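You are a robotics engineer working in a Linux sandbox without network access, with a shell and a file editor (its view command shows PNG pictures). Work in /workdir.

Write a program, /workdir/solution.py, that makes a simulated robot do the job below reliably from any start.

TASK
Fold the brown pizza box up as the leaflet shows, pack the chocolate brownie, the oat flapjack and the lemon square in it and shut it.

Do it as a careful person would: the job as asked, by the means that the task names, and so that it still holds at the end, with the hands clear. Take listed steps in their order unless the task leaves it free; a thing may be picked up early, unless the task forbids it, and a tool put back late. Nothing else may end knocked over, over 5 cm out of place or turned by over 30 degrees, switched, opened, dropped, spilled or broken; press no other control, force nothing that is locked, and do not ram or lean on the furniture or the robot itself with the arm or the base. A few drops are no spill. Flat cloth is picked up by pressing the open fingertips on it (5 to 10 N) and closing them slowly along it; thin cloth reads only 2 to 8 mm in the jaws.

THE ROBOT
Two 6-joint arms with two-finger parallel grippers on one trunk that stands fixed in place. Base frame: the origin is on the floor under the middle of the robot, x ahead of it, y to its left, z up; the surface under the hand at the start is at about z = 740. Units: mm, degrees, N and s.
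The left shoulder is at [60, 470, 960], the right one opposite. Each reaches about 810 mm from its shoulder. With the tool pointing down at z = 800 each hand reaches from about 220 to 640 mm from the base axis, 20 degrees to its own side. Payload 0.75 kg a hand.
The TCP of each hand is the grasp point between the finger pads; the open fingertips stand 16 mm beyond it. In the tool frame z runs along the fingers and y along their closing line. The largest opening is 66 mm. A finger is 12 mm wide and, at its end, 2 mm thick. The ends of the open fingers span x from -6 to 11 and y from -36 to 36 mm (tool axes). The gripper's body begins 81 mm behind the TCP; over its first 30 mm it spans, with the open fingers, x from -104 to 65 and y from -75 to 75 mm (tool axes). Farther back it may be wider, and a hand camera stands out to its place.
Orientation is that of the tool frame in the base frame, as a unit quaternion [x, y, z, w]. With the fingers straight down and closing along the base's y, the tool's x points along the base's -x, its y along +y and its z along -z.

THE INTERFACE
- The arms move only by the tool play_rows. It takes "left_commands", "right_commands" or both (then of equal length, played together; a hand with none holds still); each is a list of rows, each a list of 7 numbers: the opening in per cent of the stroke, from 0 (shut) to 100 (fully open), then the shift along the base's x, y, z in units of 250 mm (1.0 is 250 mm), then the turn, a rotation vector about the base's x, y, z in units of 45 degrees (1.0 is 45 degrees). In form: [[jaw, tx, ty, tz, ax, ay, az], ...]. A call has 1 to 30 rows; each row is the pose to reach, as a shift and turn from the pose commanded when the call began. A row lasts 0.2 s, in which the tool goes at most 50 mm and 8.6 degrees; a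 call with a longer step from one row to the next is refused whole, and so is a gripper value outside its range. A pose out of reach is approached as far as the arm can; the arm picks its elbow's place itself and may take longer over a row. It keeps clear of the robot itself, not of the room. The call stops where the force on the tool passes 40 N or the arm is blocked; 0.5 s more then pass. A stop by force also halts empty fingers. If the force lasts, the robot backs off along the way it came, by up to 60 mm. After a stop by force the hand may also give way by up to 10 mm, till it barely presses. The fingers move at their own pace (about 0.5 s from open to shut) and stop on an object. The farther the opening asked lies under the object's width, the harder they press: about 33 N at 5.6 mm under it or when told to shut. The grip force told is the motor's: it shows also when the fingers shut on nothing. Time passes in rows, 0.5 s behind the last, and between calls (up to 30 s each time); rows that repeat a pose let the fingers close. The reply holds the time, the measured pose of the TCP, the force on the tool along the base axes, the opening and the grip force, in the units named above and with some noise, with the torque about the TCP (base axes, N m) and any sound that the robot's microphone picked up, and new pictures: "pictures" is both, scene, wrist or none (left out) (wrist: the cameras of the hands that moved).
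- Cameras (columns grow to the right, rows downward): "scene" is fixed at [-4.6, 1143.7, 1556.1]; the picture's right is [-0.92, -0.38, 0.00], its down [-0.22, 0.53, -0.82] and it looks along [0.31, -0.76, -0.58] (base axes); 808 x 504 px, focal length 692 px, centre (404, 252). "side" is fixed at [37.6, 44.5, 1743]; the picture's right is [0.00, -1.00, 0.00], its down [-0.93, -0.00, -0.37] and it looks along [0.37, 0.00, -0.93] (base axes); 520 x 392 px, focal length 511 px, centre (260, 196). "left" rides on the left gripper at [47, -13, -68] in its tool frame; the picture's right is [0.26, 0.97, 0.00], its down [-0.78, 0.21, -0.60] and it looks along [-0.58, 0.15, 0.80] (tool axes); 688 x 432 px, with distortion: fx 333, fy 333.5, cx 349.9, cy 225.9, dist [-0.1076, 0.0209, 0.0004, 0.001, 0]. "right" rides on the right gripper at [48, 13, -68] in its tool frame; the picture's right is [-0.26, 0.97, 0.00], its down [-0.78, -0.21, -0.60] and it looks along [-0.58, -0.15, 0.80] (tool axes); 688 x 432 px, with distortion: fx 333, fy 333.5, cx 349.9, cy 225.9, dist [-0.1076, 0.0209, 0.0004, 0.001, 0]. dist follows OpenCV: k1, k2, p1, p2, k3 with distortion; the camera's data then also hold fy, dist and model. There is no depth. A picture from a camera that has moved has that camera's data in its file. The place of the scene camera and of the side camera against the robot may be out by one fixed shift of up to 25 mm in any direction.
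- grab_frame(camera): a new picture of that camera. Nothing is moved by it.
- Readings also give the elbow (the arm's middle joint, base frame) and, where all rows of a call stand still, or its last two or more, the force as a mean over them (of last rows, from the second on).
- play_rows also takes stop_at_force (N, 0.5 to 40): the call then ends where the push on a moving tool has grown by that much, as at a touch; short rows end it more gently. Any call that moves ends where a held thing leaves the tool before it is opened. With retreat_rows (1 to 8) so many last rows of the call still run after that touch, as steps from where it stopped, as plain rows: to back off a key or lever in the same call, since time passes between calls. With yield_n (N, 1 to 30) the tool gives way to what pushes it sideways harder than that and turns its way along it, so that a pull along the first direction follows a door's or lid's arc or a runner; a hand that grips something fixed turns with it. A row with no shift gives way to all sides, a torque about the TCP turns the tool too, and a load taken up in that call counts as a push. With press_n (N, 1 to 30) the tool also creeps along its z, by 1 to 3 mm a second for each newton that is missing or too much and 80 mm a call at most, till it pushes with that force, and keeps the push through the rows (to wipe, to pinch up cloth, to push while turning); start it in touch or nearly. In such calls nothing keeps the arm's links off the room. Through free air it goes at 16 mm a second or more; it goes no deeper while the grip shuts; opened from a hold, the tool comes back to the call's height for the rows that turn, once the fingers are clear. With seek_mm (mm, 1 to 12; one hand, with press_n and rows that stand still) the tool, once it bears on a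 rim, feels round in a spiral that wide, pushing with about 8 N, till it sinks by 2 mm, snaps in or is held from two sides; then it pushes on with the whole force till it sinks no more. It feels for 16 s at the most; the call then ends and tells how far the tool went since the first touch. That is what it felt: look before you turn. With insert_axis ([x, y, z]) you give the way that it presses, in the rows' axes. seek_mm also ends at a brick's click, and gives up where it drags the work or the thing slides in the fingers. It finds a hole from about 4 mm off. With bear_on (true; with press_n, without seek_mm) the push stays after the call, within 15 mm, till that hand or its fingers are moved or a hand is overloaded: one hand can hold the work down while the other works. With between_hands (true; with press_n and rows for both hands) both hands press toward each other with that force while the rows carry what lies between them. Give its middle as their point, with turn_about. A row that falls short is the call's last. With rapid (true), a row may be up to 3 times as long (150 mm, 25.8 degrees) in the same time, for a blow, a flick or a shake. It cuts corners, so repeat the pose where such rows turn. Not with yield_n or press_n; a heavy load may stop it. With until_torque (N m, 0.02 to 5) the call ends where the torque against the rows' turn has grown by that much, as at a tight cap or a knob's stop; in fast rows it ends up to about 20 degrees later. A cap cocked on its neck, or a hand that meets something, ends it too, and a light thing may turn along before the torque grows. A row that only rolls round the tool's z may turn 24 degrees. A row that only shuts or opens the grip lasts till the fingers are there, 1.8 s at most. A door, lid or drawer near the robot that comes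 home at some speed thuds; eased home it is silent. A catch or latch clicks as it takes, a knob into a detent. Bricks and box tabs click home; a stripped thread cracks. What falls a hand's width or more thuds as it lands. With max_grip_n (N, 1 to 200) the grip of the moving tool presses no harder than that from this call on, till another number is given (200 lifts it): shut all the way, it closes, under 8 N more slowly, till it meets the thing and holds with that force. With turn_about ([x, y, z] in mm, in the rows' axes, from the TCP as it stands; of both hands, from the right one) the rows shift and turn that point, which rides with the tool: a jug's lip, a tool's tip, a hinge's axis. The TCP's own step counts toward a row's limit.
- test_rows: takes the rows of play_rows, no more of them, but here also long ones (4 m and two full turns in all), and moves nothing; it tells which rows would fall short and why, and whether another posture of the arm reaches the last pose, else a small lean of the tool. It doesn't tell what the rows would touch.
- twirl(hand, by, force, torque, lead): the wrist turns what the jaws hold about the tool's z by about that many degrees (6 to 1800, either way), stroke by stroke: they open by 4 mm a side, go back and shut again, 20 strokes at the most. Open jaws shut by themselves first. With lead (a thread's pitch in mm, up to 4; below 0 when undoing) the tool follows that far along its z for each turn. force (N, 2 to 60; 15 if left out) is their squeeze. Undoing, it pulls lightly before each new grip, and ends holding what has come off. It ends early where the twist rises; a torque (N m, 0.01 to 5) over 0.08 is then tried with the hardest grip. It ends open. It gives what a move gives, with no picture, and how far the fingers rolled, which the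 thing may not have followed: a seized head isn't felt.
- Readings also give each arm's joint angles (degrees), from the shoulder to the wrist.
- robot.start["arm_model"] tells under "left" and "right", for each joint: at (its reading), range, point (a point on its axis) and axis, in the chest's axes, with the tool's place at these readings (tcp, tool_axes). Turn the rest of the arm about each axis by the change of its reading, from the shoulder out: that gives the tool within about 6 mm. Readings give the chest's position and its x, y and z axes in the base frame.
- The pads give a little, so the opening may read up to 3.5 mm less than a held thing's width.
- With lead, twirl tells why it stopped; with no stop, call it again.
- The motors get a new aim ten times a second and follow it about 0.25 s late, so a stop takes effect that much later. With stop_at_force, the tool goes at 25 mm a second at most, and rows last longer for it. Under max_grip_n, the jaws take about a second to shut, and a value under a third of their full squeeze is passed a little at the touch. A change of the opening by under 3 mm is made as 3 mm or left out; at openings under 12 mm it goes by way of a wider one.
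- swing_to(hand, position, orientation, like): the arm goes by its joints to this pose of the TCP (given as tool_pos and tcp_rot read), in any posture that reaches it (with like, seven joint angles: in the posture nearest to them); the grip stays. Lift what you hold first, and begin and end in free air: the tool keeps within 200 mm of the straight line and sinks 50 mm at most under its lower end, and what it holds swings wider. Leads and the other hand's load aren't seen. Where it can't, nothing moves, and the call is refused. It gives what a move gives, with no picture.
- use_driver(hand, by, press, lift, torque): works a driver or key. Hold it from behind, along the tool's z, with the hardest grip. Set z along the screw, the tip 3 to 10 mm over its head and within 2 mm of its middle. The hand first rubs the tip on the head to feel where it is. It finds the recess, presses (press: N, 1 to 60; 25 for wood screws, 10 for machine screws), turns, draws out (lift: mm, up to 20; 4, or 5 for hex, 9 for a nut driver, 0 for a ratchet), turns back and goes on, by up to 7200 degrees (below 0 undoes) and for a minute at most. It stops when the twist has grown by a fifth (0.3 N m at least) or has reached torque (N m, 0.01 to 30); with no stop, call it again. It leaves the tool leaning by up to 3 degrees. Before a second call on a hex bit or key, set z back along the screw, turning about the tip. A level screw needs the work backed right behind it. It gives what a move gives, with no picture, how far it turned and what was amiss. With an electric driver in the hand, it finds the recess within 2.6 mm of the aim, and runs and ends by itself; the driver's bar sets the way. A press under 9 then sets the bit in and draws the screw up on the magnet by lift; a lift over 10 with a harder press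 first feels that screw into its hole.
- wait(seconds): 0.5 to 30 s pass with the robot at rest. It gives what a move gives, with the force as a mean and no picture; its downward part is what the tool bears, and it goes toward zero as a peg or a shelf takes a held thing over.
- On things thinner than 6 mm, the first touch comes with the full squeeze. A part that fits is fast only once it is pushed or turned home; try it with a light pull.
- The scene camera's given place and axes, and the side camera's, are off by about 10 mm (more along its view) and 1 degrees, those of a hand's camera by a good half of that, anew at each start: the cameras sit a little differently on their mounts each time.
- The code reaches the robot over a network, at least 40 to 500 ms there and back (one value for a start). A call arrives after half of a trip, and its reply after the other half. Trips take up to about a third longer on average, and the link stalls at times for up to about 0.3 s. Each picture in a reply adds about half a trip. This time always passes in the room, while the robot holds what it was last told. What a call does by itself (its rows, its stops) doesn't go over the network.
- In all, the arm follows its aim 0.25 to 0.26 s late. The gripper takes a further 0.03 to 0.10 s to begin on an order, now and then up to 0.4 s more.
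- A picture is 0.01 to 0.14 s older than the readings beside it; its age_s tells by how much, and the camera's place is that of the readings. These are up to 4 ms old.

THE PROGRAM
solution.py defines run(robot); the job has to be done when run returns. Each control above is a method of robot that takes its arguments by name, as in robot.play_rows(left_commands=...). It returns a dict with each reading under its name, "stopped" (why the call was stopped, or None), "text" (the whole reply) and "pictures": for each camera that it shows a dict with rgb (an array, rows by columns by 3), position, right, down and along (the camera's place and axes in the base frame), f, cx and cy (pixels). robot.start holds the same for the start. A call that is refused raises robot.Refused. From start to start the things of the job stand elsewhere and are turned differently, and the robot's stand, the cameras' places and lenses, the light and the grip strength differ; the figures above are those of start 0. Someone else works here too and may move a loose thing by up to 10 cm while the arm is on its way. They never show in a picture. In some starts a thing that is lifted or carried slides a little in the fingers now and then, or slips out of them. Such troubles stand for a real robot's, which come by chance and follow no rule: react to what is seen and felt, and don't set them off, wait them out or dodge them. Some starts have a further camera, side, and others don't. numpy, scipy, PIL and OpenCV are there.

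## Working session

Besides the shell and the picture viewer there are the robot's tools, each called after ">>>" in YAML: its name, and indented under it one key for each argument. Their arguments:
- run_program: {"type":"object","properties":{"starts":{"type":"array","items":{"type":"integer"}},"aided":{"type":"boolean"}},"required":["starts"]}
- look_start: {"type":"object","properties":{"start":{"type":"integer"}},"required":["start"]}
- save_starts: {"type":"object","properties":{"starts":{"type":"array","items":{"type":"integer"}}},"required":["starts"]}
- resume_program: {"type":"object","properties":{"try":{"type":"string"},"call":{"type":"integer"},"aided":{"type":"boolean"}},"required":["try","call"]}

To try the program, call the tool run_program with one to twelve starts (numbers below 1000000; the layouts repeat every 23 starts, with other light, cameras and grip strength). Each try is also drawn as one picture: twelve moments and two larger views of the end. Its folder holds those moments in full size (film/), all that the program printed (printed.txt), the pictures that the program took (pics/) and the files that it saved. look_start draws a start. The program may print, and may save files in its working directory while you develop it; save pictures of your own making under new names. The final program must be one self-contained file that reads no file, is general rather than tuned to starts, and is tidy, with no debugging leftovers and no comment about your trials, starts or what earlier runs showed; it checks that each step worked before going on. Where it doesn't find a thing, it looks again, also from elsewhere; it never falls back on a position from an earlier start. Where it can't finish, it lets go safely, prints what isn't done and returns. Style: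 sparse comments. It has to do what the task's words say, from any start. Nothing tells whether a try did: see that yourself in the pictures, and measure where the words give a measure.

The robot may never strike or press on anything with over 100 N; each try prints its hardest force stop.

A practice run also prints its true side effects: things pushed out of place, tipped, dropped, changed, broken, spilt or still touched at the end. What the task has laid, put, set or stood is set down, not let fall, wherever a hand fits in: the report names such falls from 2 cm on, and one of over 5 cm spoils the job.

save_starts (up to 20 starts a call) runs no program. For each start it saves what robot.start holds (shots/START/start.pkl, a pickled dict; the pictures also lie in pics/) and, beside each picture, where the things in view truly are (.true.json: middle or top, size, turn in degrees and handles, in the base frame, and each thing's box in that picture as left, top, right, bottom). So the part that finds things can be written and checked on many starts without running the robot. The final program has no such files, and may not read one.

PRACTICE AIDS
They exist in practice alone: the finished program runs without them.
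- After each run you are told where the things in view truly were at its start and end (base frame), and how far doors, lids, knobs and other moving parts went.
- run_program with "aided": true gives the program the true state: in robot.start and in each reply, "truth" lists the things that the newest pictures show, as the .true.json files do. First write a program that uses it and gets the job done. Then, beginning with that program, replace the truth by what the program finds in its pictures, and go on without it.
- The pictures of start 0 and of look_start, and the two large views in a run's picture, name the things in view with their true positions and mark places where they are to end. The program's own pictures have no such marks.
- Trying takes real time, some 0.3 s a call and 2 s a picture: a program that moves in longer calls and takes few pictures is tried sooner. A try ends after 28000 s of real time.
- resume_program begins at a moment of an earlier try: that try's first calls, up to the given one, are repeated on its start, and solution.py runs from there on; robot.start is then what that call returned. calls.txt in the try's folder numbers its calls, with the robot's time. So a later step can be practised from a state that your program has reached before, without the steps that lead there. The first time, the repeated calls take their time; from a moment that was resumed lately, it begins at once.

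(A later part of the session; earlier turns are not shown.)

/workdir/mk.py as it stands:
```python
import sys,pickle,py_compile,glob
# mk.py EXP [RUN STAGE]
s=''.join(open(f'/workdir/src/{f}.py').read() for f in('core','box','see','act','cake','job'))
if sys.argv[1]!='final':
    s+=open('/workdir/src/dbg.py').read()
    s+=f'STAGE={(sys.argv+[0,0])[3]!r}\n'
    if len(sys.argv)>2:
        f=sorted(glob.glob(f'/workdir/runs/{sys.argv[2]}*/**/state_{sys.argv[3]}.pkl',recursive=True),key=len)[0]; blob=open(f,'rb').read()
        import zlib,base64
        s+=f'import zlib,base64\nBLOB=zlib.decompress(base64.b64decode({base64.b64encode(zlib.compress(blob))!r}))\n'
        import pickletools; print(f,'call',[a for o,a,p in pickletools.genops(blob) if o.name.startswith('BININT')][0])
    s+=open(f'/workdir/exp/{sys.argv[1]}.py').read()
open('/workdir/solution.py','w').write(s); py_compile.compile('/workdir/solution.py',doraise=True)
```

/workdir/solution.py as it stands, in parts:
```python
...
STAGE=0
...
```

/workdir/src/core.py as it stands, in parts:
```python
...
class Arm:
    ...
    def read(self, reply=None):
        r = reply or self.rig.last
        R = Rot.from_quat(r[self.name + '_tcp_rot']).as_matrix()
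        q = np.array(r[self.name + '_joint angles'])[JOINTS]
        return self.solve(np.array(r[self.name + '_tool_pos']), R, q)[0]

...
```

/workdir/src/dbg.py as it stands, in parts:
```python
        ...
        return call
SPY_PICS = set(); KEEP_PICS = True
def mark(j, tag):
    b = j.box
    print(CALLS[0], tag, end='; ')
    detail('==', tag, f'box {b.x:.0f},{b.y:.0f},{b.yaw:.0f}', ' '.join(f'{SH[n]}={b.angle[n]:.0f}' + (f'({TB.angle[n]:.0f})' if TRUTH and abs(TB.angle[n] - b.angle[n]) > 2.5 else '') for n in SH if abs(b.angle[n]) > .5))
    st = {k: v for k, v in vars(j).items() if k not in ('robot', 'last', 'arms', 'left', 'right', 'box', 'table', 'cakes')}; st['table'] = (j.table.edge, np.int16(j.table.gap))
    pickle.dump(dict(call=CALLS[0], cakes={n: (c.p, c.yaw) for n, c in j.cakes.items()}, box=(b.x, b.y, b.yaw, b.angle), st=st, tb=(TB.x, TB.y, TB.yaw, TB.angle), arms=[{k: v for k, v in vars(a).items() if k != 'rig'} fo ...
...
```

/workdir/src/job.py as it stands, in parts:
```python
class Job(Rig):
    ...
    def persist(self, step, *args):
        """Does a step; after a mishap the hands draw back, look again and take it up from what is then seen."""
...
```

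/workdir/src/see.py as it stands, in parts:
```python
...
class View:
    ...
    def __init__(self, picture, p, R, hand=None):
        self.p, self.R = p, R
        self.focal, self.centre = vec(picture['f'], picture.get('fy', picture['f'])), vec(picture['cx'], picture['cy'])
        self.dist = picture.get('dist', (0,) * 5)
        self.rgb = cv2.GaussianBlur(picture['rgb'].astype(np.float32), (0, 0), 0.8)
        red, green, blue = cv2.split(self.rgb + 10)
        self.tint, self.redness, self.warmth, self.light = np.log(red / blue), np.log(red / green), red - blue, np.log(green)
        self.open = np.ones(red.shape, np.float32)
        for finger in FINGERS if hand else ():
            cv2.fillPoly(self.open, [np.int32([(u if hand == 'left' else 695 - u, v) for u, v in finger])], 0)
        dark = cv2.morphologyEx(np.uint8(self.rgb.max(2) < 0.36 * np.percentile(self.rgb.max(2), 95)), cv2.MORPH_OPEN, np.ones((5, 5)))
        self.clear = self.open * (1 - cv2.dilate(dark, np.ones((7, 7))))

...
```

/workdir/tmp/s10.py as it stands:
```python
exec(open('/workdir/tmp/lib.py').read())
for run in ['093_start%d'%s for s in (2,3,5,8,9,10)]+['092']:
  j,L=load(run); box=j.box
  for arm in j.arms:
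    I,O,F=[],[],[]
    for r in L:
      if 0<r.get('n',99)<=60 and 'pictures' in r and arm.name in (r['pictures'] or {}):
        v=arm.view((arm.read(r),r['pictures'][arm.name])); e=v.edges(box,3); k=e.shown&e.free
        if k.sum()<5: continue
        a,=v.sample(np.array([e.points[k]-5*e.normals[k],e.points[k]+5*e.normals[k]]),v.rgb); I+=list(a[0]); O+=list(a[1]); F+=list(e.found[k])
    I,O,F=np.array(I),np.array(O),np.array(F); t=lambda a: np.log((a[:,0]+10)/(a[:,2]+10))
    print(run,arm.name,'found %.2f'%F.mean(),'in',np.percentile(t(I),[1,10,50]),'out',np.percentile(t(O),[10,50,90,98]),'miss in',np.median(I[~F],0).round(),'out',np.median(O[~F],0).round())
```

```bash
cd /workdir; python3 - <<'EOF'
s=open('/workdir/src/see.py').read()
s=s.replace('''        self.open = np.ones(red.shape, np.float32)
''','''        # Overexposed card is warmer than it shows.
        self.tint += 0.1 * np.clip((red - 255) / 10, 0, 1) * np.clip((255 - blue) / 15, 0, 1)
        self.open = np.ones(red.shape, np.float32)
''')
open('/workdir/src/see.py','w').write(s)
s=open('/workdir/src/dbg.py').read()
s=s.replace("SPY_PICS = set(); KEEP_PICS = True","SPY_PICS = set(); KEEP_PICS = True")
open('/workdir/src/dbg.py','w').write(s)
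EOF
python3 tmp/s10.py | grep right; cat > exp/b.py <<'EOF'
STEPS='survey sides ears front_wall wall_top double_wall lid_edges back_wall pack shut'.split()
VERBOSE[0]=0
@guard
def run(j):
    for s in STEPS[STEPS.index(STAGE)+1 if STAGE in STEPS else 0:]: j.persist(getattr(j,s)); mark(j,s)
EOF
python3 mk.py b
```

```text
093_start2 right found 1.00 in [0.25 0.3  0.34] out [-0.14 -0.1  -0.06  0.05] miss in [171. 152. 116.] out [127. 118.  99.]
093_start3 right found 1.00 in [0.33 0.36 0.42] out [-0.11 -0.08 -0.05  0.07] miss in [224. 196. 142.] out [195. 168. 123.]
093_start5 right found 1.00 in [0.27 0.3  0.33] out [-0.11 -0.08 -0.05  0.08] miss in [196. 182. 153.] out [181. 185. 173.]
093_start8 right found 1.00 in [0.16 0.24 0.3 ] out [-0.11 -0.08 -0.02  0.12] miss in [231. 210. 158.] out [219. 197. 150.]
093_start9 right found 1.00 in [0.18 0.23 0.27] out [-0.18 -0.15 -0.12  0.03] miss in [225. 221. 197.] out [200. 221. 233.]
093_start10 right found 1.00 in [0.1  0.15 0.22] out [-0.17 -0.12 -0.04  0.07] miss in [249. 235. 190.] out [228. 216. 185.]
092 right found 0.99 in [0.21 0.25 0.3 ] out [-0.12 -0.09 -0.05  0.2 ] miss in [212. 192. 150.] out [181. 170. 140.]
```

>>> run_program:
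  starts: [1,2,4,6,7,8,11,12,13,18,20,22]
  aided: true

```text
start 1: the program ran to its end; ended at 1199 s after 376 calls; force stops 2, the hardest at 46 N; side effects: none; picture: runs/094_start1/film.png
truly, at the start (base frame, mm): brown pizza box middle [517.0, 308.0, 741.0], turned -8.0 degrees; chocolate brownie middle [443.0, -53.0, 758.0], turned -121.0 degrees; brown pizza box inside top [517.0, 309.0, 743.0], turned -8.0 degrees; oat flapjack middle [507.0, -101.0, 757.0], turned -131.0 degrees; lemon square middle [571.0, -149.0, 757.0], turned -124.0 degrees; white serving board middle [507.0, -101.0, 744.0], turned -127.0 degrees; brown pizza box left front ear middle [393.0, 210.0, 741.0], turned to -0.0 degrees (shut 90.0, open 0.0); brown pizza box left side middle [410.0, 323.0, 741.0], turned to 0.0 degrees (shut 90.0, open 0.0); brown pizza box front wall middle [500.0, 196.0, 741.0], turned to -0.0 degrees (shut 90.0, open 0.0); brown pizza box wall top middle [496.0, 168.0, 741.0], turned to -0.0 degrees (shut 90.0, open 0.0); brown pizza box inner wall middle [492.0, 142.0, 741.0], turned to 0.0 degrees (shut 90.0, open 0.0); brown pizza box left back ear middle [426.0, 435.0, 741.0], turned to 0.0 degrees (shut 90.0, open 0.0); brown pizza box back wall middle [533.0, 420.0, 741.0], turned to -0.0 degrees (shut 90.0, open 0.0); brown pizza box right front ear middle [607.0, 178.0, 741.0], turned to -0.0 degrees (shut 90.0, open 0.0); brown pizza box right side middle [624.0, 292.0, 741.0], turned to 0.0 degrees (shut 90.0, open 0.0); brown pizza box left lid wing middle [452.0, 544.0, 741.0], turned to 0.0 degrees (shut 90.0, open 0.0)
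truly, at the end (base frame, mm): brown pizza box middle [404.0, 219.0, 742.0], turned 0.0 degrees; chocolate brownie middle [449.0, -44.0, 758.0], turned -122.0 degrees; brown pizza box inside top [404.0, 221.0, 743.0], turned 0.0 degrees; oat flapjack middle [507.0, -101.0, 757.0], turned -131.0 degrees; lemon square middle [571.0, -149.0, 757.0], turned -124.0 degrees; brown pizza box left back ear middle [345.0, 305.0, 768.0], turned to 90.8 degrees (shut 90.0, open 0.0); brown pizza box back wall middle [404.0, 333.0, 742.0], turned to -0.1 degrees (shut 90.0, open 0.0); brown pizza box right back ear middle [466.0, 305.0, 770.0], turned to 89.2 degrees (shut 90.0, open 0.0); brown pizza box left lid wing middle [306.0, 444.0, 742.0], turned to 0.0 degrees (shut 90.0, open 0.0); brown pizza box lid middle [404.0, 441.0, 741.0], turned to 0.1 degrees (shut 90.0, open 0.0); brown pizza box left side middle [318.0, 219.0, 766.0], turned to 85.2 degrees (shut 90.0, open 0.0); brown pizza box right lid wing middle [502.0, 444.0, 742.0], turned to 0.0 degrees (shut 90.0, open 0.0); brown pizza box right side middle [493.0, 219.0, 765.0], turned to 78.7 degrees (shut 90.0, open 0.0); brown pizza box lid flap middle [404.0, 544.0, 742.0], turned to 0.0 degrees (shut 90.0, open 0.0); brown pizza box left front ear middle [347.0, 134.0, 768.0], turned to 91.6 degrees (shut 90.0, open 0.0); brown pizza box inner wall middle [404.0, 98.0, 800.0], turned to 16.7 degrees (shut 90.0, open 0.0)
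truly, parts that move: brown pizza box left front ear turns from 90 (shut) to 0 (open) degrees: -0 at the start, -23.1 to 155.9 on the way, 91.6 at the end; brown pizza box left side turns from 90 (shut) to 0 (open) degrees: 0 at the start, 0 to 144 on the way, 85.2 at the end; brown pizza box front wall turns from 90 (shut) to 0 (open) degrees: -0 at the start, -1.9 to 90.6 on the way, 37 at the end; brown pizza box wall top turns from 90 (shut) to 0 (open) degrees: -0 at the start, -0.5 to 99.7 on the way, 52.1 at the end; brown pizza box inner wall turns from 90 (shut) to 0 (open) degrees: 0 at the start, 0 to 45.8 on the way, 16.7 at the end; brown pizza box left back ear turns from 90 (shut) to 0 (open) degrees: 0 at the start, -23 to 155.8 on the way, 90.8 at the end; brown pizza box back wall turns from 90 (shut) to 0 (open) degrees: -0 at the start, -0.8 to 0.1 on the way, -0.1 at the end; brown pizza box right front ear turns from 90 (shut) to 0 (open) degrees: -0 at the start, -3.1 to 151.1 on the way, 88.9 at the end
60 survey; 97 STOP stroke.rock.move l[-92  19  19] F[-7  0  1] w41/3 stopped in row 2 (left hand): the force on the tool passed its limit at 40 N (the readings
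98 the left hand was stopped: stopped in row 2 (left hand): the force on the tool passed its limit at 40 N (the readings are from after the stop); the commanded pose is now the measured one; trying again
185 STOP stroke.roll.move l[89 21  3] F[-8  4  1] w42/0 stopped in row 1 (left hand): the force on the tool passed its limit at 46 N (the readings
186 the left hand was stopped: stopped in row 1 (left hand): the force on the tool passed its limit at 46 N (the readings are from after the stop); the commanded pose is now the measured one; trying again
234 sides; 278 ears; 352 front_wall; 364 wall_top; 364 there is no room for the box; trying again
370 there is no room for the box; trying again
376 TROUBLE there is no room for the box ['persist', 'double_wall', 'roll', 'place', 'station']

start 2: the program ran to its end; ended at 1652 s after 436 calls; force stops 2, the hardest at 43 N; side effects: none; picture: runs/094_start2/film.png
truly, at the start (base frame, mm): brown pizza box middle [450.0, 213.0, 741.0], turned -1.0 degrees; chocolate brownie middle [446.0, -92.0, 758.0], turned -124.0 degrees; brown pizza box inside top [450.0, 215.0, 743.0], turned -1.0 degrees; oat flapjack middle [507.0, -143.0, 757.0], turned -134.0 degrees; lemon square middle [569.0, -194.0, 757.0], turned -127.0 degrees; white serving board middle [507.0, -143.0, 744.0], turned -130.0 degrees; brown pizza box left side middle [342.0, 216.0, 741.0], turned to 0.0 degrees (shut 90.0, open 0.0); brown pizza box left front ear middle [339.0, 101.0, 741.0], turned to -0.0 degrees (shut 90.0, open 0.0); brown pizza box inner wall middle [446.0, 46.0, 741.0], turned to 0.0 degrees (shut 90.0, open 0.0); brown pizza box wall top middle [447.0, 73.0, 741.0], turned to -0.0 degrees (shut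 90.0, open 0.0); brown pizza box front wall middle [447.0, 100.0, 741.0], turned to -0.0 degrees (shut 90.0, open 0.0); brown pizza box left back ear middle [344.0, 328.0, 741.0], turned to 0.0 degrees (shut 90.0, open 0.0); brown pizza box back wall middle [452.0, 327.0, 741.0], turned to -0.0 degrees (shut 90.0, open 0.0); brown pizza box right side middle [558.0, 211.0, 741.0], turned to 0.0 degrees (shut 90.0, open 0.0); brown pizza box right front ear middle [555.0, 96.0, 741.0], turned to -0.0 degrees (shut 90.0, open 0.0); brown pizza box left lid wing middle [357.0, 440.0, 741.0], turned to 0.0 degrees (shut 90.0, open 0.0)
truly, at the end (base frame, mm): brown pizza box middle [388.0, 238.0, 742.0], turned -1.0 degrees; chocolate brownie middle [446.0, -92.0, 758.0], turned -124.0 degrees; brown pizza box inside top [388.0, 240.0, 743.0], turned -1.0 degrees; oat flapjack middle [507.0, -143.0, 757.0], turned -134.0 degrees; lemon square middle [569.0, -194.0, 757.0], turned -127.0 degrees; brown pizza box right side middle [484.0, 236.0, 763.0], turned to 60.7 degrees (shut 90.0, open 0.0); brown pizza box right back ear middle [486.0, 348.0, 762.0], turned to -0.2 degrees (shut 90.0, open 0.0); brown pizza box right front ear middle [481.0, 121.0, 762.0], turned to 0.0 degrees (shut 90.0, open 0.0); brown pizza box back wall middle [391.0, 351.0, 741.0], turned to -0.0 degrees (shut 90.0, open 0.0); brown pizza box front wall middle [385.0, 125.0, 742.0], turned to -0.0 degrees (shut 90.0, open 0.0); brown pizza box left side middle [300.0, 240.0, 765.0], turned to 80.4 degrees (shut 90.0, open 0.0); brown pizza box wall top middle [385.0, 97.0, 741.0], turned to 0.0 degrees (shut 90.0, open 0.0); brown pizza box left back ear middle [303.0, 353.0, 765.0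], turned to -0.3 degrees (shut 90.0, open 0.0); brown pizza box inner wall middle [384.0, 70.0, 742.0], turned to 0.0 degrees (shut 90.0, open 0.0); brown pizza box left front ear middle [297.0, 125.0, 765.0], turned to -0.2 degrees (shut 90.0, open 0.0); leaflet middle [737.0, 289.0, 873.0], turned -91.0 degrees
truly, parts that move: brown pizza box left side turns from 90 (shut) to 0 (open) degrees: 0 at the start, 0 to 138.3 on the way, 80.4 at the end; brown pizza box left front ear turns from 90 (shut) to 0 (open) degrees: -0 at the start, -7.9 to -0 on the way, -0.2 at the end; brown pizza box inner wall turns from 90 (shut) to 0 (open) degrees: 0 at the start, 0 to 0 on the way, 0 at the end; brown pizza box wall top turns from 90 (shut) to 0 (open) degrees: -0 at the start, -0 to -0 on the way, 0 at the end; brown pizza box front wall turns from 90 (shut) to 0 (open) degrees: -0 at the start, -0 to 0.6 on the way, -0 at the end; brown pizza box left back ear turns from 90 (shut) to 0 (open) degrees: 0 at the start, -7.9 to 0 on the way, -0.3 at the end; brown pizza box back wall turns from 90 (shut) to 0 (open) degrees: -0 at the start, -0 to 0.7 on the way, -0 at the end; brown pizza box right side turns from 90 (shut) to 0 (open) degrees: 0 at the start, 0 to 122.2 on the way, 60.7 at the end
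60 survey; 164 STOP fold.stroke.grip l[88 20  2] F[ 0 -1  0] w44/4 stopped in row 4 (left hand): the force on the tool passed its limit at 43 N (the readings
165 the left hand was stopped: stopped in row 4 (left hand): the force on the tool passed its limit at 43 N (the readings are from after the stop); the commanded pose is now the measured one; trying again
184 STOP stroke.roll.move l[86 19  2] F[ 3 -1  0] w34/3 stopped in row 1 (left hand): the force on the tool passed its limit at 40 N (the readings
185 the left hand was stopped: stopped in row 1 (left hand): the force on the tool passed its limit at 40 N (the readings are from after the stop); the commanded pose is now the measured one; trying again
436 TROUBLE the right side does not come up ['persist', 'sides', 'fold']

start 4: the program ran to its end; ended at 2069 s after 754 calls; force stops 1, the hardest at 46 N; side effects: none; picture: runs/094_start4/film.png
truly, at the start (base frame, mm): brown pizza box middle [476.0, 266.0, 741.0], turned 30.0 degrees; chocolate brownie middle [655.0, -205.0, 758.0], turned 79.0 degrees; brown pizza box inside top [475.0, 267.0, 743.0], turned 30.0 degrees; oat flapjack middle [578.0, -182.0, 757.0], turned 69.0 degrees; lemon square middle [502.0, -159.0, 757.0], turned 76.0 degrees; brown pizza box left side middle [381.0, 212.0, 741.0], turned to 0.0 degrees (shut 90.0, open 0.0); brown pizza box left front ear middle [438.0, 112.0, 741.0], turned to -0.0 degrees (shut 90.0, open 0.0); brown pizza box left back ear middle [326.0, 310.0, 741.0], turned to 0.0 degrees (shut 90.0, open 0.0); brown pizza box front wall middle [531.0, 167.0, 741.0], turned to -0.0 degrees (shut 90.0, open 0.0); brown pizza box wall top middle [545.0, 143.0, 741.0], turned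 to -0.0 degrees (shut 90.0, open 0.0); brown pizza box inner wall middle [558.0, 120.0, 741.0], turned to 0.0 degrees (shut 90.0, open 0.0); brown pizza box back wall middle [420.0, 364.0, 741.0], turned to -0.0 degrees (shut 90.0, open 0.0); brown pizza box left lid wing middle [279.0, 412.0, 741.0], turned to 0.0 degrees (shut 90.0, open 0.0); brown pizza box right side middle [570.0, 319.0, 741.0], turned to -0.0 degrees (shut 90.0, open 0.0); brown pizza box right front ear middle [626.0, 219.0, 741.0], turned to -0.0 degrees (shut 90.0, open 0.0); brown pizza box lid middle [366.0, 458.0, 741.0], turned to -0.0 degrees (shut 90.0, open 0.0)
truly, at the end (base frame, mm): brown pizza box middle [417.0, 1.0, 741.0], turned 2.0 degrees; chocolate brownie middle [454.0, 47.0, 753.0], turned 140.0 degrees; brown pizza box inside top [417.0, 3.0, 743.0], turned 2.0 degrees; oat flapjack middle [383.0, -1.0, 752.0], turned 99.0 degrees; lemon square middle [456.0, -31.0, 752.0], turned 91.0 degrees; brown pizza box left back ear middle [356.0, 85.0, 766.0], turned to 89.4 degrees (shut 90.0, open 0.0); brown pizza box left lid wing middle [339.0, 2.0, 771.0], turned to 93.6 degrees (shut 90.0, open 0.0); brown pizza box lid middle [417.0, 8.0, 790.0], turned to 92.5 degrees (shut 90.0, open 0.0); brown pizza box left side middle [333.0, -2.0, 766.0], turned to 89.5 degrees (shut 90.0, open 0.0); brown pizza box back wall middle [413.0, 91.0, 766.0], turned to 87.4 degrees (shut 90.0, open 0.0); brown pizza box right back ear middle [471.0, 89.0, 766.0], turned to 89.4 degrees (shut 90.0, open 0.0); brown pizza box wall top middle [420.0, -85.0, 790.0], turned to 90.2 degrees (shut 90.0, open 0.0); brown pizza box left front ear middle [366.0, -87.0, 766.0], turned to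 89.6 degrees (shut 90.0, open 0.0); brown pizza box right lid wing middle [494.0, 8.0, 771.0], turned to 95.9 degrees (shut 90.0, open 0.0); brown pizza box lid flap middle [420.0, -77.0, 770.0], turned to 87.1 degrees (shut 90.0, open 0.0); brown pizza box inner wall middle [420.0, -81.0, 766.0], turned to 88.9 degrees (shut 90.0, open 0.0)
truly, parts that move: brown pizza box left side turns from 90 (shut) to 0 (open) degrees: 0 at the start, 0 to 141.6 on the way, 89.5 at the end; brown pizza box left front ear turns from 90 (shut) to 0 (open) degrees: -0 at the start, -14.7 to 155.6 on the way, 89.6 at the end; brown pizza box left back ear turns from 90 (shut) to 0 (open) degrees: 0 at the start, -14.7 to 155.3 on the way, 89.4 at the end; brown pizza box front wall turns from 90 (shut) to 0 (open) degrees: -0 at the start, -2 to 91.4 on the way, 89.4 at the end; brown pizza box wall top turns from 90 (shut) to 0 (open) degrees: -0 at the start, -0.3 to 98.8 on the way, 90.2 at the end; brown pizza box inner wall turns from 90 (shut) to 0 (open) degrees: 0 at the start, 0 to 108.5 on the way, 88.9 at the end; brown pizza box back wall turns from 90 (shut) to 0 (open) degrees: -0 at the start, -0.6 to 90.5 on the way, 87.4 at the end; brown pizza box left lid wing turns from 90 (shut) to 0 (open) degrees: 0 at the start, 0 to 156.9 on the way, 93.6 at the end
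60 survey; 162 STOP stroke.roll.move l[89 20  3] F[-7  3  1] w35/2 stopped in row 1 (left hand): the force on the tool passed its limit at 46 N (the readings
163 the left hand was stopped: stopped in row 1 (left hand): the force on the tool passed its limit at 46 N (the readings are from after the stop); the commanded pose is now the measured one; trying again
208 sides; 250 ears; 290 front_wall; 302 wall_top; 362 double_wall; 527 lid_edges; 562 back_wall; 619 the right hand cannot reach [ 579. -179.  873.]; trying again
703 pack; 754 shut;

start 6: the simulator could not run this start; take another

start 7: the simulator could not run this start; take another

start 8: the simulator could not run this start; take another

start 11: the program ran to its end; ended at 2612 s after 925 calls; force stops 2, the hardest at 46 N; side effects: none; picture: runs/094_start11/film.png
truly, at the start (base frame, mm): brown pizza box middle [459.0, 170.0, 741.0], turned 35.0 degrees; chocolate brownie middle [592.0, -168.0, 758.0], turned 67.0 degrees; brown pizza box inside top [458.0, 171.0, 743.0], turned 35.0 degrees; oat flapjack middle [522.0, -129.0, 757.0], turned 57.0 degrees; lemon square middle [452.0, -91.0, 757.0], turned 64.0 degrees; brown pizza box left front ear middle [437.0, 14.0, 741.0], turned to -0.0 degrees (shut 90.0, open 0.0); white serving board middle [522.0, -129.0, 744.0], turned 61.0 degrees; brown pizza box left back ear middle [306.0, 200.0, 741.0], turned to 0.0 degrees (shut 90.0, open 0.0); brown pizza box left side middle [371.0, 108.0, 741.0], turned to 0.0 degrees (shut 90.0, open 0.0); brown pizza box inner wall middle [556.0, 33.0, 741.0], turned to 0.0 degrees (shut 90.0, open 0.0); brown pizza box wall top middle [540.0, 55.0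, 741.0], turned to -0.0 degrees (shut 90.0, open 0.0); brown pizza box front wall middle [525.0, 77.0, 741.0], turned to -0.0 degrees (shut 90.0, open 0.0); brown pizza box left lid wing middle [250.0, 297.0, 741.0], turned to 0.0 degrees (shut 90.0, open 0.0); brown pizza box back wall middle [394.0, 263.0, 741.0], turned to -0.0 degrees (shut 90.0, open 0.0); brown pizza box lid middle [332.0, 351.0, 741.0], turned to 0.0 degrees (shut 90.0, open 0.0)
truly, at the end (base frame, mm): brown pizza box middle [369.0, 73.0, 741.0], turned 1.0 degrees; chocolate brownie middle [408.0, 38.0, 753.0], turned 94.0 degrees; brown pizza box inside top [369.0, 75.0, 743.0], turned 1.0 degrees; oat flapjack middle [366.0, 110.0, 752.0], turned 68.0 degrees; lemon square middle [329.0, 40.0, 752.0], turned 143.0 degrees; brown pizza box back wall middle [368.0, 164.0, 766.0], turned to 87.4 degrees (shut 90.0, open 0.0); brown pizza box left back ear middle [311.0, 159.0, 766.0], turned to 89.6 degrees (shut 90.0, open 0.0); brown pizza box right back ear middle [425.0, 160.0, 766.0], turned to 89.4 degrees (shut 90.0, open 0.0); brown pizza box lid middle [369.0, 81.0, 790.0], turned to 92.2 degrees (shut 90.0, open 0.0); brown pizza box left lid wing middle [290.0, 77.0, 772.0], turned to 91.5 degrees (shut 90.0, open 0.0); brown pizza box left side middle [285.0, 73.0, 766.0], turned to 89.4 degrees (shut 90.0, open 0.0); brown pizza box right lid wing middle [447.0, 78.0, 772.0], turned to 95.3 degrees (shut 90.0, open 0.0); brown pizza box right side middle [453.0, 74.0, 766.0], turned to 89.3 degrees (shut 90.0, open 0.0); brown pizza box wall top middle [370.0, -13.0, 790.0], turned to 90.6 degrees (shut 90.0, open 0.0); brown pizza box lid flap middle [370.0, -4.0, 771.0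], turned to 87.4 degrees (shut 90.0, open 0.0); brown pizza box inner wall middle [370.0, -9.0, 766.0], turned to 88.6 degrees (shut 90.0, open 0.0)
truly, parts that move: brown pizza box left front ear turns from 90 (shut) to 0 (open) degrees: -0 at the start, -14.9 to 155.8 on the way, 89.6 at the end; brown pizza box left back ear turns from 90 (shut) to 0 (open) degrees: 0 at the start, -14.8 to 155.6 on the way, 89.6 at the end; brown pizza box left side turns from 90 (shut) to 0 (open) degrees: 0 at the start, 0 to 141.6 on the way, 89.4 at the end; brown pizza box inner wall turns from 90 (shut) to 0 (open) degrees: 0 at the start, -0.1 to 108.6 on the way, 88.6 at the end; brown pizza box wall top turns from 90 (shut) to 0 (open) degrees: -0 at the start, -0.3 to 97.4 on the way, 90.6 at the end; brown pizza box front wall turns from 90 (shut) to 0 (open) degrees: -0 at the start, -1.6 to 91.1 on the way, 89.4 at the end; brown pizza box left lid wing turns from 90 (shut) to 0 (open) degrees: 0 at the start, 0 to 156.5 on the way, 91.5 at the end; brown pizza box back wall turns from 90 (shut) to 0 (open) degrees: -0 at the start, -0.4 to 90.5 on the way, 87.4 at the end
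60 survey; 188 STOP fold.stroke.grip l[88 22  1] F[ 1  0 -2] w42/1 stopped in row 3 (left hand): the force on the tool passed its limit at 46 N (the readings
189 the left hand was stopped: stopped in row 3 (left hand): the force on the tool passed its limit at 46 N (the readings are from after the stop); the commanded pose is now the measured one; trying again
267 sides; 310 ears; 384 front_wall; 396 wall_top; 484 double_wall; 514 STOP stroke.roll.move l[-93 232   7] F[ 4 -1  4] w34/6 stopped in row 7 (left hand): the force on the tool passed its limit at 40 N (the readings
515 the left hand was stopped: stopped in row 7 (left hand): the force on the tool passed its limit at 40 N (the readings are from after the stop); the commanded pose is now the measured one; trying again
716 lid_edges; 751 back_wall; 876 pack; 925 shut;

start 12: the program ran to its end; ended at 1039 s after 392 calls; force stops 3, the hardest at 40 N; side effects: bake box is still touched; bake box inner is still touched; picture: runs/094_start12/film.png
truly, at the start (base frame, mm): brown pizza box middle [505.0, 173.0, 741.0], turned -2.0 degrees; chocolate brownie middle [377.0, -156.0, 758.0], turned -148.0 degrees; brown pizza box inside top [505.0, 174.0, 743.0], turned -2.0 degrees; oat flapjack middle [412.0, -228.0, 757.0], turned -158.0 degrees; lemon square middle [448.0, -299.0, 757.0], turned -151.0 degrees; white serving board middle [412.0, -228.0, 744.0], turned -154.0 degrees; brown pizza box left front ear middle [393.0, 62.0, 741.0], turned to -0.0 degrees (shut 90.0, open 0.0); brown pizza box left side middle [397.0, 177.0, 741.0], turned to 0.0 degrees (shut 90.0, open 0.0); brown pizza box front wall middle [501.0, 59.0, 741.0], turned to -0.0 degrees (shut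 90.0, open 0.0); brown pizza box wall top middle [499.0, 32.0, 741.0], turned to -0.0 degrees (shut 90.0, open 0.0); brown pizza box inner wall middle [498.0, 5.0, 741.0], turned to 0.0 degrees (shut 90.0, open 0.0); brown pizza box left back ear middle [401.0, 289.0, 741.0], turned to 0.0 degrees (shut 90.0, open 0.0); brown pizza box back wall middle [509.0, 286.0, 741.0], turned to -0.0 degrees (shut 90.0, open 0.0); brown pizza box right front ear middle [608.0, 54.0, 741.0], turned to -0.0 degrees (shut 90.0, open 0.0); brown pizza box right side middle [613.0, 168.0, 741.0], turned to 0.0 degrees (shut 90.0, open 0.0); brown pizza box left lid wing middle [415.0, 401.0, 741.0], turned to 0.0 degrees (shut 90.0, open 0.0)
truly, at the end (base frame, mm): brown pizza box middle [406.0, 154.0, 741.0], turned 12.0 degrees; chocolate brownie middle [377.0, -156.0, 758.0], turned -148.0 degrees; brown pizza box inside top [406.0, 156.0, 743.0], turned 12.0 degrees; oat flapjack middle [412.0, -228.0, 757.0], turned -158.0 degrees; lemon square middle [448.0, -299.0, 757.0], turned -151.0 degrees; brown pizza box wall top middle [423.0, 71.0, 791.0], turned to 66.1 degrees (shut 90.0, open 0.0); brown pizza box inner wall middle [418.0, 97.0, 791.0], turned to 25.2 degrees (shut 90.0, open 0.0); brown pizza box front wall middle [424.0, 67.0, 766.0], turned to 90.8 degrees (shut 90.0, open 0.0); brown pizza box left front ear middle [366.0, 65.0, 768.0], turned to 102.4 degrees (shut 90.0, open 0.0); brown pizza box right front ear middle [479.0, 94.0, 768.0], turned to 115.2 degrees (shut 90.0, open 0.0); brown pizza box right back ear middle [447.0, 250.0, 768.0], turned to 89.7 degrees (shut 90.0, open 0.0); brown pizza box left back ear middle [331.0, 226.0, 768.0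], turned to 90.6 degrees (shut 90.0, open 0.0); brown pizza box back wall middle [384.0, 265.0, 742.0], turned to 0.0 degrees (shut 90.0, open 0.0); brown pizza box right side middle [490.0, 171.0, 766.0], turned to 85.5 degrees (shut 90.0, open 0.0); brown pizza box left side middle [322.0, 137.0, 766.0], turned to 85.4 degrees (shut 90.0, open 0.0); brown pizza box lid middle [362.0, 371.0, 742.0], turned to -0.0 degrees (shut 90.0, open 0.0)
truly, parts that move: brown pizza box left front ear turns from 90 (shut) to 0 (open) degrees: -0 at the start, -11.7 to 153.9 on the way, 102.4 at the end; brown pizza box left side turns from 90 (shut) to 0 (open) degrees: 0 at the start, 0 to 140.1 on the way, 85.4 at the end; brown pizza box front wall turns from 90 (shut) to 0 (open) degrees: -0 at the start, -3.5 to 93.6 on the way, 90.8 at the end; brown pizza box wall top turns from 90 (shut) to 0 (open) degrees: -0 at the start, -0.5 to 99 on the way, 66.1 at the end; brown pizza box inner wall turns from 90 (shut) to 0 (open) degrees: 0 at the start, 0 to 43.3 on the way, 25.2 at the end; brown pizza box left back ear turns from 90 (shut) to 0 (open) degrees: 0 at the start, -11.7 to 155.9 on the way, 90.6 at the end; brown pizza box back wall turns from 90 (shut) to 0 (open) degrees: -0 at the start, -1.4 to 0.8 on the way, 0 at the end; brown pizza box right front ear turns from 90 (shut) to 0 (open) degrees: -0 at the start, -3.4 to 147.9 on the way, 115.2 at the end
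60 survey; 190 sides; 232 ears; 292 front_wall; 304 wall_top; 332 STOP double_wall.roll.move r[  8 -68  53] F[-2 -2  1] w0/1 stopped in row 5 (right hand): the force on the tool passed its limit at 40 N (the reading
333 the right hand was stopped: stopped in row 5 (right hand): the force on the tool passed its limit at 40 N (the readings are from after the stop); the commanded pose is now the measured one; trying again
363 STOP double_wall.roll.move r[  1 -65  55] F[1 3 3] w23/2 stopped in row 4 (right hand): the force on the tool passed its limit at 40 N (the reading
364 the right hand was stopped: stopped in row 4 (right hand): the force on the tool passed its limit at 40 N (the readings are from after the stop); the commanded pose is now the measured one; trying again
391 STOP double_wall.roll.move r[  1 -71  53] F[0 1 3] w31/7 stopped in row 4 (right hand): the force on the tool passed its limit at 40 N (the reading
392 TROUBLE the right hand was stopped: stopped in row 4 (right hand): the force on the tool passed its limit at 40 N (the readings are from after the stop); the commanded pose is now the measured one ['persist', 'double_wall', 'roll', 'move', 'follow', 'follow', 'play']

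start 13: the simulator could not run this start; take another

start 18: the program ran to its end; ended at 990 s after 358 calls; force stops 3, the hardest at 40 N; side effects: bake box is still touched; bake box front is still touched; bake box inner is still touched; picture: runs/094_start18/film.png
truly, at the start (base frame, mm): brown pizza box middle [453.0, 99.0, 741.0], turned 31.0 degrees; chocolate brownie middle [468.0, -292.0, 758.0], turned -49.0 degrees; brown pizza box inside top [452.0, 100.0, 743.0], turned 31.0 degrees; oat flapjack middle [533.0, -245.0, 757.0], turned -59.0 degrees; lemon square middle [598.0, -199.0, 757.0], turned -52.0 degrees; brown pizza box left back ear middle [303.0, 141.0, 741.0], turned to 0.0 degrees (shut 90.0, open 0.0); brown pizza box left side middle [360.0, 44.0, 741.0], turned to 0.0 degrees (shut 90.0, open 0.0); brown pizza box back wall middle [395.0, 196.0, 741.0], turned to -0.0 degrees (shut 90.0, open 0.0); brown pizza box left front ear middle [419.0, -55.0, 741.0], turned to -0.0 degrees (shut 90.0, open 0.0); white serving board middle [533.0, -245.0, 744.0], turned -55.0 degrees; brown pizza box left lid wing middle [254.0, 242.0, 741.0], turned to 0.0 degrees (shut 90.0, open 0.0); brown pizza box lid middle [340.0, 289.0, 741.0], turned to 0.0 degrees (shut 90.0, open 0.0); brown pizza box right back ear middle [488.0, 251.0, 741.0], turned to 0.0 degrees (shut 90.0, open 0.0); brown pizza box inner wall middle [539.0, -45.0, 741.0], turned to -0.0 degrees (shut 90.0, open 0.0); brown pizza box front wall middle [511.0, 2.0, 741.0], turned to -0.0 degrees (shut 90.0, open 0.0); brown pizza box right side middle [546.0, 154.0, 741.0], turned to -0.0 degrees (shut 90.0, open 0.0)
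truly, at the end (base frame, mm): brown pizza box middle [405.0, 140.0, 741.0], turned 11.0 degrees; chocolate brownie middle [468.0, -292.0, 758.0], turned -49.0 degrees; brown pizza box inside top [405.0, 142.0, 743.0], turned 11.0 degrees; oat flapjack middle [533.0, -245.0, 757.0], turned -59.0 degrees; lemon square middle [598.0, -199.0, 757.0], turned -52.0 degrees; brown pizza box wall top middle [422.0, 55.0, 792.0], turned to 35.2 degrees (shut 90.0, open 0.0); brown pizza box inner wall middle [417.0, 79.0, 787.0], turned to 73.6 degrees (shut 90.0, open 0.0); brown pizza box front wall middle [422.0, 53.0, 766.0], turned to 91.1 degrees (shut 90.0, open 0.0); brown pizza box left front ear middle [364.0, 50.0, 768.0], turned to 100.0 degrees (shut 90.0, open 0.0); brown pizza box right front ear middle [477.0, 72.0, 768.0], turned to 100.2 degrees (shut 90.0, open 0.0); brown pizza box right back ear middle [447.0, 235.0, 768.0], turned to 89.9 degrees (shut 90.0, open 0.0); brown pizza box back wall middle [384.0, 251.0, 742.0], turned to 0.1 degrees (shut 90.0, open 0.0); brown pizza box left back ear middle [331.0, 212.0, 768.0], turned to 90.9 degrees (shut 90.0, open 0.0); brown pizza box right side middle [490.0, 156.0, 766.0], turned to 84.7 degrees (shut 90.0, open 0.0); brown pizza box left side middle [321.0, 124.0, 766.0], turned to 84.6 degrees (shut 90.0, open 0.0); brown pizza box lid middle [363.0, 357.0, 742.0], turned to -0.1 degrees (shut 90.0, open 0.0)
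truly, parts that move: brown pizza box left back ear turns from 90 (shut) to 0 (open) degrees: 0 at the start, -8.8 to 156.1 on the way, 90.9 at the end; brown pizza box left side turns from 90 (shut) to 0 (open) degrees: 0 at the start, 0 to 139.2 on the way, 84.6 at the end; brown pizza box back wall turns from 90 (shut) to 0 (open) degrees: -0 at the start, -1.1 to 0.3 on the way, 0.1 at the end; brown pizza box left front ear turns from 90 (shut) to 0 (open) degrees: -0 at the start, -8.8 to 155.5 on the way, 100 at the end; brown pizza box left lid wing turns from 90 (shut) to 0 (open) degrees: 0 at the start, 0 to 0 on the way, 0 at the end; brown pizza box lid turns from 90 (shut) to 0 (open) degrees: 0 at the start, -0.1 to 0.1 on the way, -0.1 at the end; brown pizza box right back ear turns from 90 (shut) to 0 (open) degrees: 0 at the start, -3.9 to 154.2 on the way, 89.9 at the end; brown pizza box inner wall turns from 90 (shut) to 0 (open) degrees: -0 at the start, -0 to 79.5 on the way, 73.6 at the end
60 survey; 174 sides; 216 ears; 266 front_wall; 278 wall_top; 301 STOP double_wall.roll.move r[ -1 -67  53] F[ 9 12  5] w38/4 stopped in row 4 (right hand): the force on the tool passed its limit at 40 N (the reading
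302 the right hand was stopped: stopped in row 4 (right hand): the force on the tool passed its limit at 40 N (the readings are from after the stop); the commanded pose is now the measured one; trying again
329 STOP double_wall.roll.move r[ -2 -68  53] F[10 12  4] w38/5 stopped in row 4 (right hand): the force on the tool passed its limit at 40 N (the reading
330 the right hand was stopped: stopped in row 4 (right hand): the force on the tool passed its limit at 40 N (the readings are from after the stop); the commanded pose is now the measured one; trying again
357 STOP double_wall.roll.move r[ -4 -70  48] F[ 8 12  4] w35/11 stopped in row 4 (left hand): the force on the tool passed its limit at 40 N (the readings
358 TROUBLE the right hand was stopped: stopped in row 4 (left hand): the force on the tool passed its limit at 40 N (the readings are from after the stop); the commanded pose is now the measured one ['persist', 'double_wall', 'roll', 'move', 'follow', 'follow', 'play']

start 20: the program ran to its end; ended at 1822 s after 620 calls; force stops 0; side effects: none; picture: runs/094_start20/film.png
truly, at the start (base frame, mm): brown pizza box middle [355.0, 76.0, 741.0], turned -19.0 degrees; chocolate brownie middle [536.0, -206.0, 758.0], turned 89.0 degrees; brown pizza box inside top [356.0, 77.0, 743.0], turned -19.0 degrees; oat flapjack middle [456.0, -197.0, 757.0], turned 79.0 degrees; lemon square middle [377.0, -187.0, 757.0], turned 86.0 degrees; brown pizza box left side middle [253.0, 112.0, 741.0], turned to 0.0 degrees (shut 90.0, open 0.0); brown pizza box front wall middle [318.0, -31.0, 741.0], turned to -0.0 degrees (shut 90.0, open 0.0); brown pizza box right side middle [457.0, 40.0, 741.0], turned to 0.0 degrees (shut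 90.0, open 0.0); brown pizza box back wall middle [393.0, 183.0, 741.0], turned to -0.0 degrees (shut 90.0, open 0.0); brown pizza box wall top middle [309.0, -57.0, 741.0], turned to -0.0 degrees (shut 90.0, open 0.0); brown pizza box left front ear middle [215.0, 3.0, 741.0], turned to -0.0 degrees (shut 90.0, open 0.0); brown pizza box right front ear middle [419.0, -68.0, 741.0], turned to -0.0 degrees (shut 90.0, open 0.0); brown pizza box inner wall middle [300.0, -82.0, 741.0], turned to 0.0 degrees (shut 90.0, open 0.0); brown pizza box left back ear middle [291.0, 218.0, 741.0], turned to 0.0 degrees (shut 90.0, open 0.0); brown pizza box right back ear middle [495.0, 146.0, 741.0], turned to 0.0 degrees (shut 90.0, open 0.0); white serving board middle [456.0, -197.0, 744.0], turned 83.0 degrees
truly, at the end (base frame, mm): brown pizza box middle [428.0, 72.0, 742.0], turned 14.0 degrees; chocolate brownie middle [536.0, -206.0, 758.0], turned 89.0 degrees; brown pizza box inside top [428.0, 74.0, 743.0], turned 14.0 degrees; oat flapjack middle [456.0, -197.0, 757.0], turned 79.0 degrees; lemon square middle [377.0, -187.0, 757.0], turned 86.0 degrees; brown pizza box lid middle [374.0, 287.0, 741.0], turned to 0.0 degrees (shut 90.0, open 0.0); brown pizza box right back ear middle [473.0, 172.0, 774.0], turned to 90.2 degrees (shut 90.0, open 0.0); brown pizza box left back ear middle [348.0, 140.0, 770.0], turned to 90.2 degrees (shut 90.0, open 0.0); brown pizza box back wall middle [400.0, 182.0, 742.0], turned to -0.0 degrees (shut 90.0, open 0.0); brown pizza box left lid wing middle [278.0, 266.0, 742.0], turned to 0.0 degrees (shut 90.0, open 0.0); brown pizza box right lid wing middle [468.0, 314.0, 742.0], turned to 0.2 degrees (shut 90.0, open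 0.0); brown pizza box lid flap middle [349.0, 387.0, 742.0], turned to 0.0 degrees (shut 90.0, open 0.0); brown pizza box left side middle [343.0, 51.0, 765.0], turned to 80.3 degrees (shut 90.0, open 0.0); brown pizza box right side middle [518.0, 95.0, 764.0], turned to 68.8 degrees (shut 90.0, open 0.0); brown pizza box left front ear middle [391.0, -25.0, 770.0], turned to 91.4 degrees (shut 90.0, open 0.0); brown pizza box right front ear middle [513.0, 4.0, 774.0], turned to 88.1 degrees (shut 90.0, open 0.0)
truly, parts that move: brown pizza box left side turns from 90 (shut) to 0 (open) degrees: 0 at the start, 0 to 141.6 on the way, 80.3 at the end; brown pizza box front wall turns from 90 (shut) to 0 (open) degrees: -0 at the start, -3.6 to 93.2 on the way, 40.6 at the end; brown pizza box right side turns from 90 (shut) to 0 (open) degrees: 0 at the start, 0 to 131.2 on the way, 68.8 at the end; brown pizza box back wall turns from 90 (shut) to 0 (open) degrees: -0 at the start, -0.8 to 0.2 on the way, -0 at the end; brown pizza box wall top turns from 90 (shut) to 0 (open) degrees: -0 at the start, -0.3 to 59.2 on the way, 28.3 at the end; brown pizza box left front ear turns from 90 (shut) to 0 (open) degrees: -0 at the start, -13.6 to 155.3 on the way, 91.4 at the end; brown pizza box right front ear turns from 90 (shut) to 0 (open) degrees: -0 at the start, -4.4 to 149.9 on the way, 88.1 at the end; brown pizza box inner wall turns from 90 (shut) to 0 (open) degrees: 0 at the start, -0.3 to 130.3 on the way, 75.1 at the end
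60 survey; 199 sides; 244 ears; 312 the right hand cannot reach [398. 176. 836.]; trying again
324 front_wall; 336 wall_top; 428 the left hand was stopped: row 26 (row 26: the arm is stretched; short by 3.0 mm and 7.0 degrees); trying again
611 the left hand cannot reach [483.  31. 832.]; trying again
620 TROUBLE the left hand cannot reach [450. -12. 832.] ['persist', 'double_wall', 'latch', 'pinch_wall', 'go']

start 22: the program ran to its end; ended at 1435 s after 532 calls; force stops 3, the hardest at 40 N; side effects: bake box is still touched; bake box inner is still touched; picture: runs/094_start22/film.png
truly, at the start (base frame, mm): brown pizza box middle [308.0, 284.0, 741.0], turned 18.0 degrees; chocolate brownie middle [436.0, -184.0, 758.0], turned 46.0 degrees; brown pizza box inside top [308.0, 286.0, 743.0], turned 18.0 degrees; oat flapjack middle [385.0, -123.0, 757.0], turned 36.0 degrees; lemon square middle [333.0, -62.0, 757.0], turned 43.0 degrees; brown pizza box right side middle [411.0, 317.0, 741.0], turned to 0.0 degrees (shut 90.0, open 0.0); white serving board middle [385.0, -123.0, 744.0], turned 40.0 degrees; brown pizza box right back ear middle [376.0, 424.0, 741.0], turned to 0.0 degrees (shut 90.0, open 0.0); brown pizza box back wall middle [273.0, 392.0, 741.0], turned to -0.0 degrees (shut 90.0, open 0.0); brown pizza box front wall middle [343.0, 176.0, 741.0], turned to -0.0 degrees (shut 90.0, open 0.0); brown pizza box right front ear middle [446.0, 208.0, 741.0], turned to -0.0 degrees (shut 90.0, open 0.0); brown pizza box wall top middle [351.0, 150.0, 741.0], turned to -0.0 degrees (shut 90.0, open 0.0); brown pizza box left side middle [205.0, 251.0, 741.0], turned to 0.0 degrees (shut 90.0, open 0.0);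 brown pizza box inner wall middle [360.0, 125.0, 741.0], turned to 0.0 degrees (shut 90.0, open 0.0); brown pizza box left back ear middle [171.0, 358.0, 741.0], turned to 0.0 degrees (shut 90.0, open 0.0); brown pizza box left front ear middle [241.0, 141.0, 741.0], turned to -0.0 degrees (shut 90.0, open 0.0)
truly, at the end (base frame, mm): brown pizza box middle [377.0, 162.0, 741.0], turned 10.0 degrees; chocolate brownie middle [436.0, -184.0, 758.0], turned 46.0 degrees; brown pizza box inside top [377.0, 164.0, 743.0], turned 10.0 degrees; oat flapjack middle [385.0, -123.0, 757.0], turned 36.0 degrees; lemon square middle [322.0, -54.0, 757.0], turned 55.0 degrees; brown pizza box inner wall middle [388.0, 104.0, 792.0], turned to 26.7 degrees (shut 90.0, open 0.0); brown pizza box wall top middle [393.0, 78.0, 791.0], turned to 63.0 degrees (shut 90.0, open 0.0); brown pizza box front wall middle [393.0, 75.0, 766.0], turned to 90.9 degrees (shut 90.0, open 0.0); brown pizza box left front ear middle [332.0, 78.0, 768.0], turned to 113.6 degrees (shut 90.0, open 0.0); brown pizza box right back ear middle [421.0, 257.0, 768.0], turned to 89.5 degrees (shut 90.0, open 0.0); brown pizza box right front ear middle [450.0, 100.0, 768.0], turned to 113.7 degrees (shut 90.0, open 0.0); brown pizza box back wall middle [357.0, 273.0, 741.0], turned to 0.0 degrees (shut 90.0, open 0.0); brown pizza box left back ear middle [304.0, 235.0, 768.0], turned to 90.8 degrees (shut 90.0, open 0.0); brown pizza box right side middle [462.0, 178.0, 766.0], turned to 84.4 degrees (shut 90.0, open 0.0); brown pizza box left side middle [293.0, 146.0, 766.0], turned to 84.4 degrees (shut 90.0, open 0.0); brown pizza box lid middle [338.0, 380.0, 741.0], turned to -0.0 degrees (shut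 90.0, open 0.0)
truly, parts that move: brown pizza box right side turns from 90 (shut) to 0 (open) degrees: 0 at the start, 0 to 133.7 on the way, 84.4 at the end; brown pizza box right back ear turns from 90 (shut) to 0 (open) degrees: 0 at the start, -2.1 to 154.7 on the way, 89.5 at the end; brown pizza box back wall turns from 90 (shut) to 0 (open) degrees: -0 at the start, -0.8 to 0.3 on the way, 0 at the end; brown pizza box front wall turns from 90 (shut) to 0 (open) degrees: -0 at the start, -2.1 to 93.8 on the way, 90.9 at the end; brown pizza box right front ear turns from 90 (shut) to 0 (open) degrees: -0 at the start, -1.3 to 151.6 on the way, 113.7 at the end; brown pizza box wall top turns from 90 (shut) to 0 (open) degrees: -0 at the start, -0.3 to 96.6 on the way, 63 at the end; brown pizza box left side turns from 90 (shut) to 0 (open) degrees: 0 at the start, 0 to 137.5 on the way, 84.4 at the end; brown pizza box inner wall turns from 90 (shut) to 0 (open) degrees: 0 at the start, -1.1 to 45.4 on the way, 26.7 at the end
58 survey; 279 sides; 332 ears; 440 front_wall; 452 wall_top; 475 STOP double_wall.roll.move r[  1 -70  54] F[-1 -2  2] w47/0 stopped in row 4 (right hand): the force on the tool passed its limit at 40 N (the reading
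476 the right hand was stopped: stopped in row 4 (right hand): the force on the tool passed its limit at 40 N (the readings are from after the stop); the commanded pose is now the measured one; trying again
503 STOP double_wall.roll.move r[  0 -68  54] F[6 7 2] w38/2 stopped in row 4 (right hand): the force on the tool passed its limit at 40 N (the reading
504 the right hand was stopped: stopped in row 4 (right hand): the force on the tool passed its limit at 40 N (the readings are from after the stop); the commanded pose is now the measured one; trying again
531 STOP double_wall.roll.move r[  0 -69  55] F[0 0 3] w28/2 stopped in row 4 (right hand): the force on the tool passed its limit at 40 N (the reading
532 TROUBLE the right hand was stopped: stopped in row 4 (right hand): the force on the tool passed its limit at 40 N (the readings are from after the stop); the commanded pose is now the measured one ['persist', 'double_wall', 'roll', 'move', 'follow', 'follow', 'play']
```

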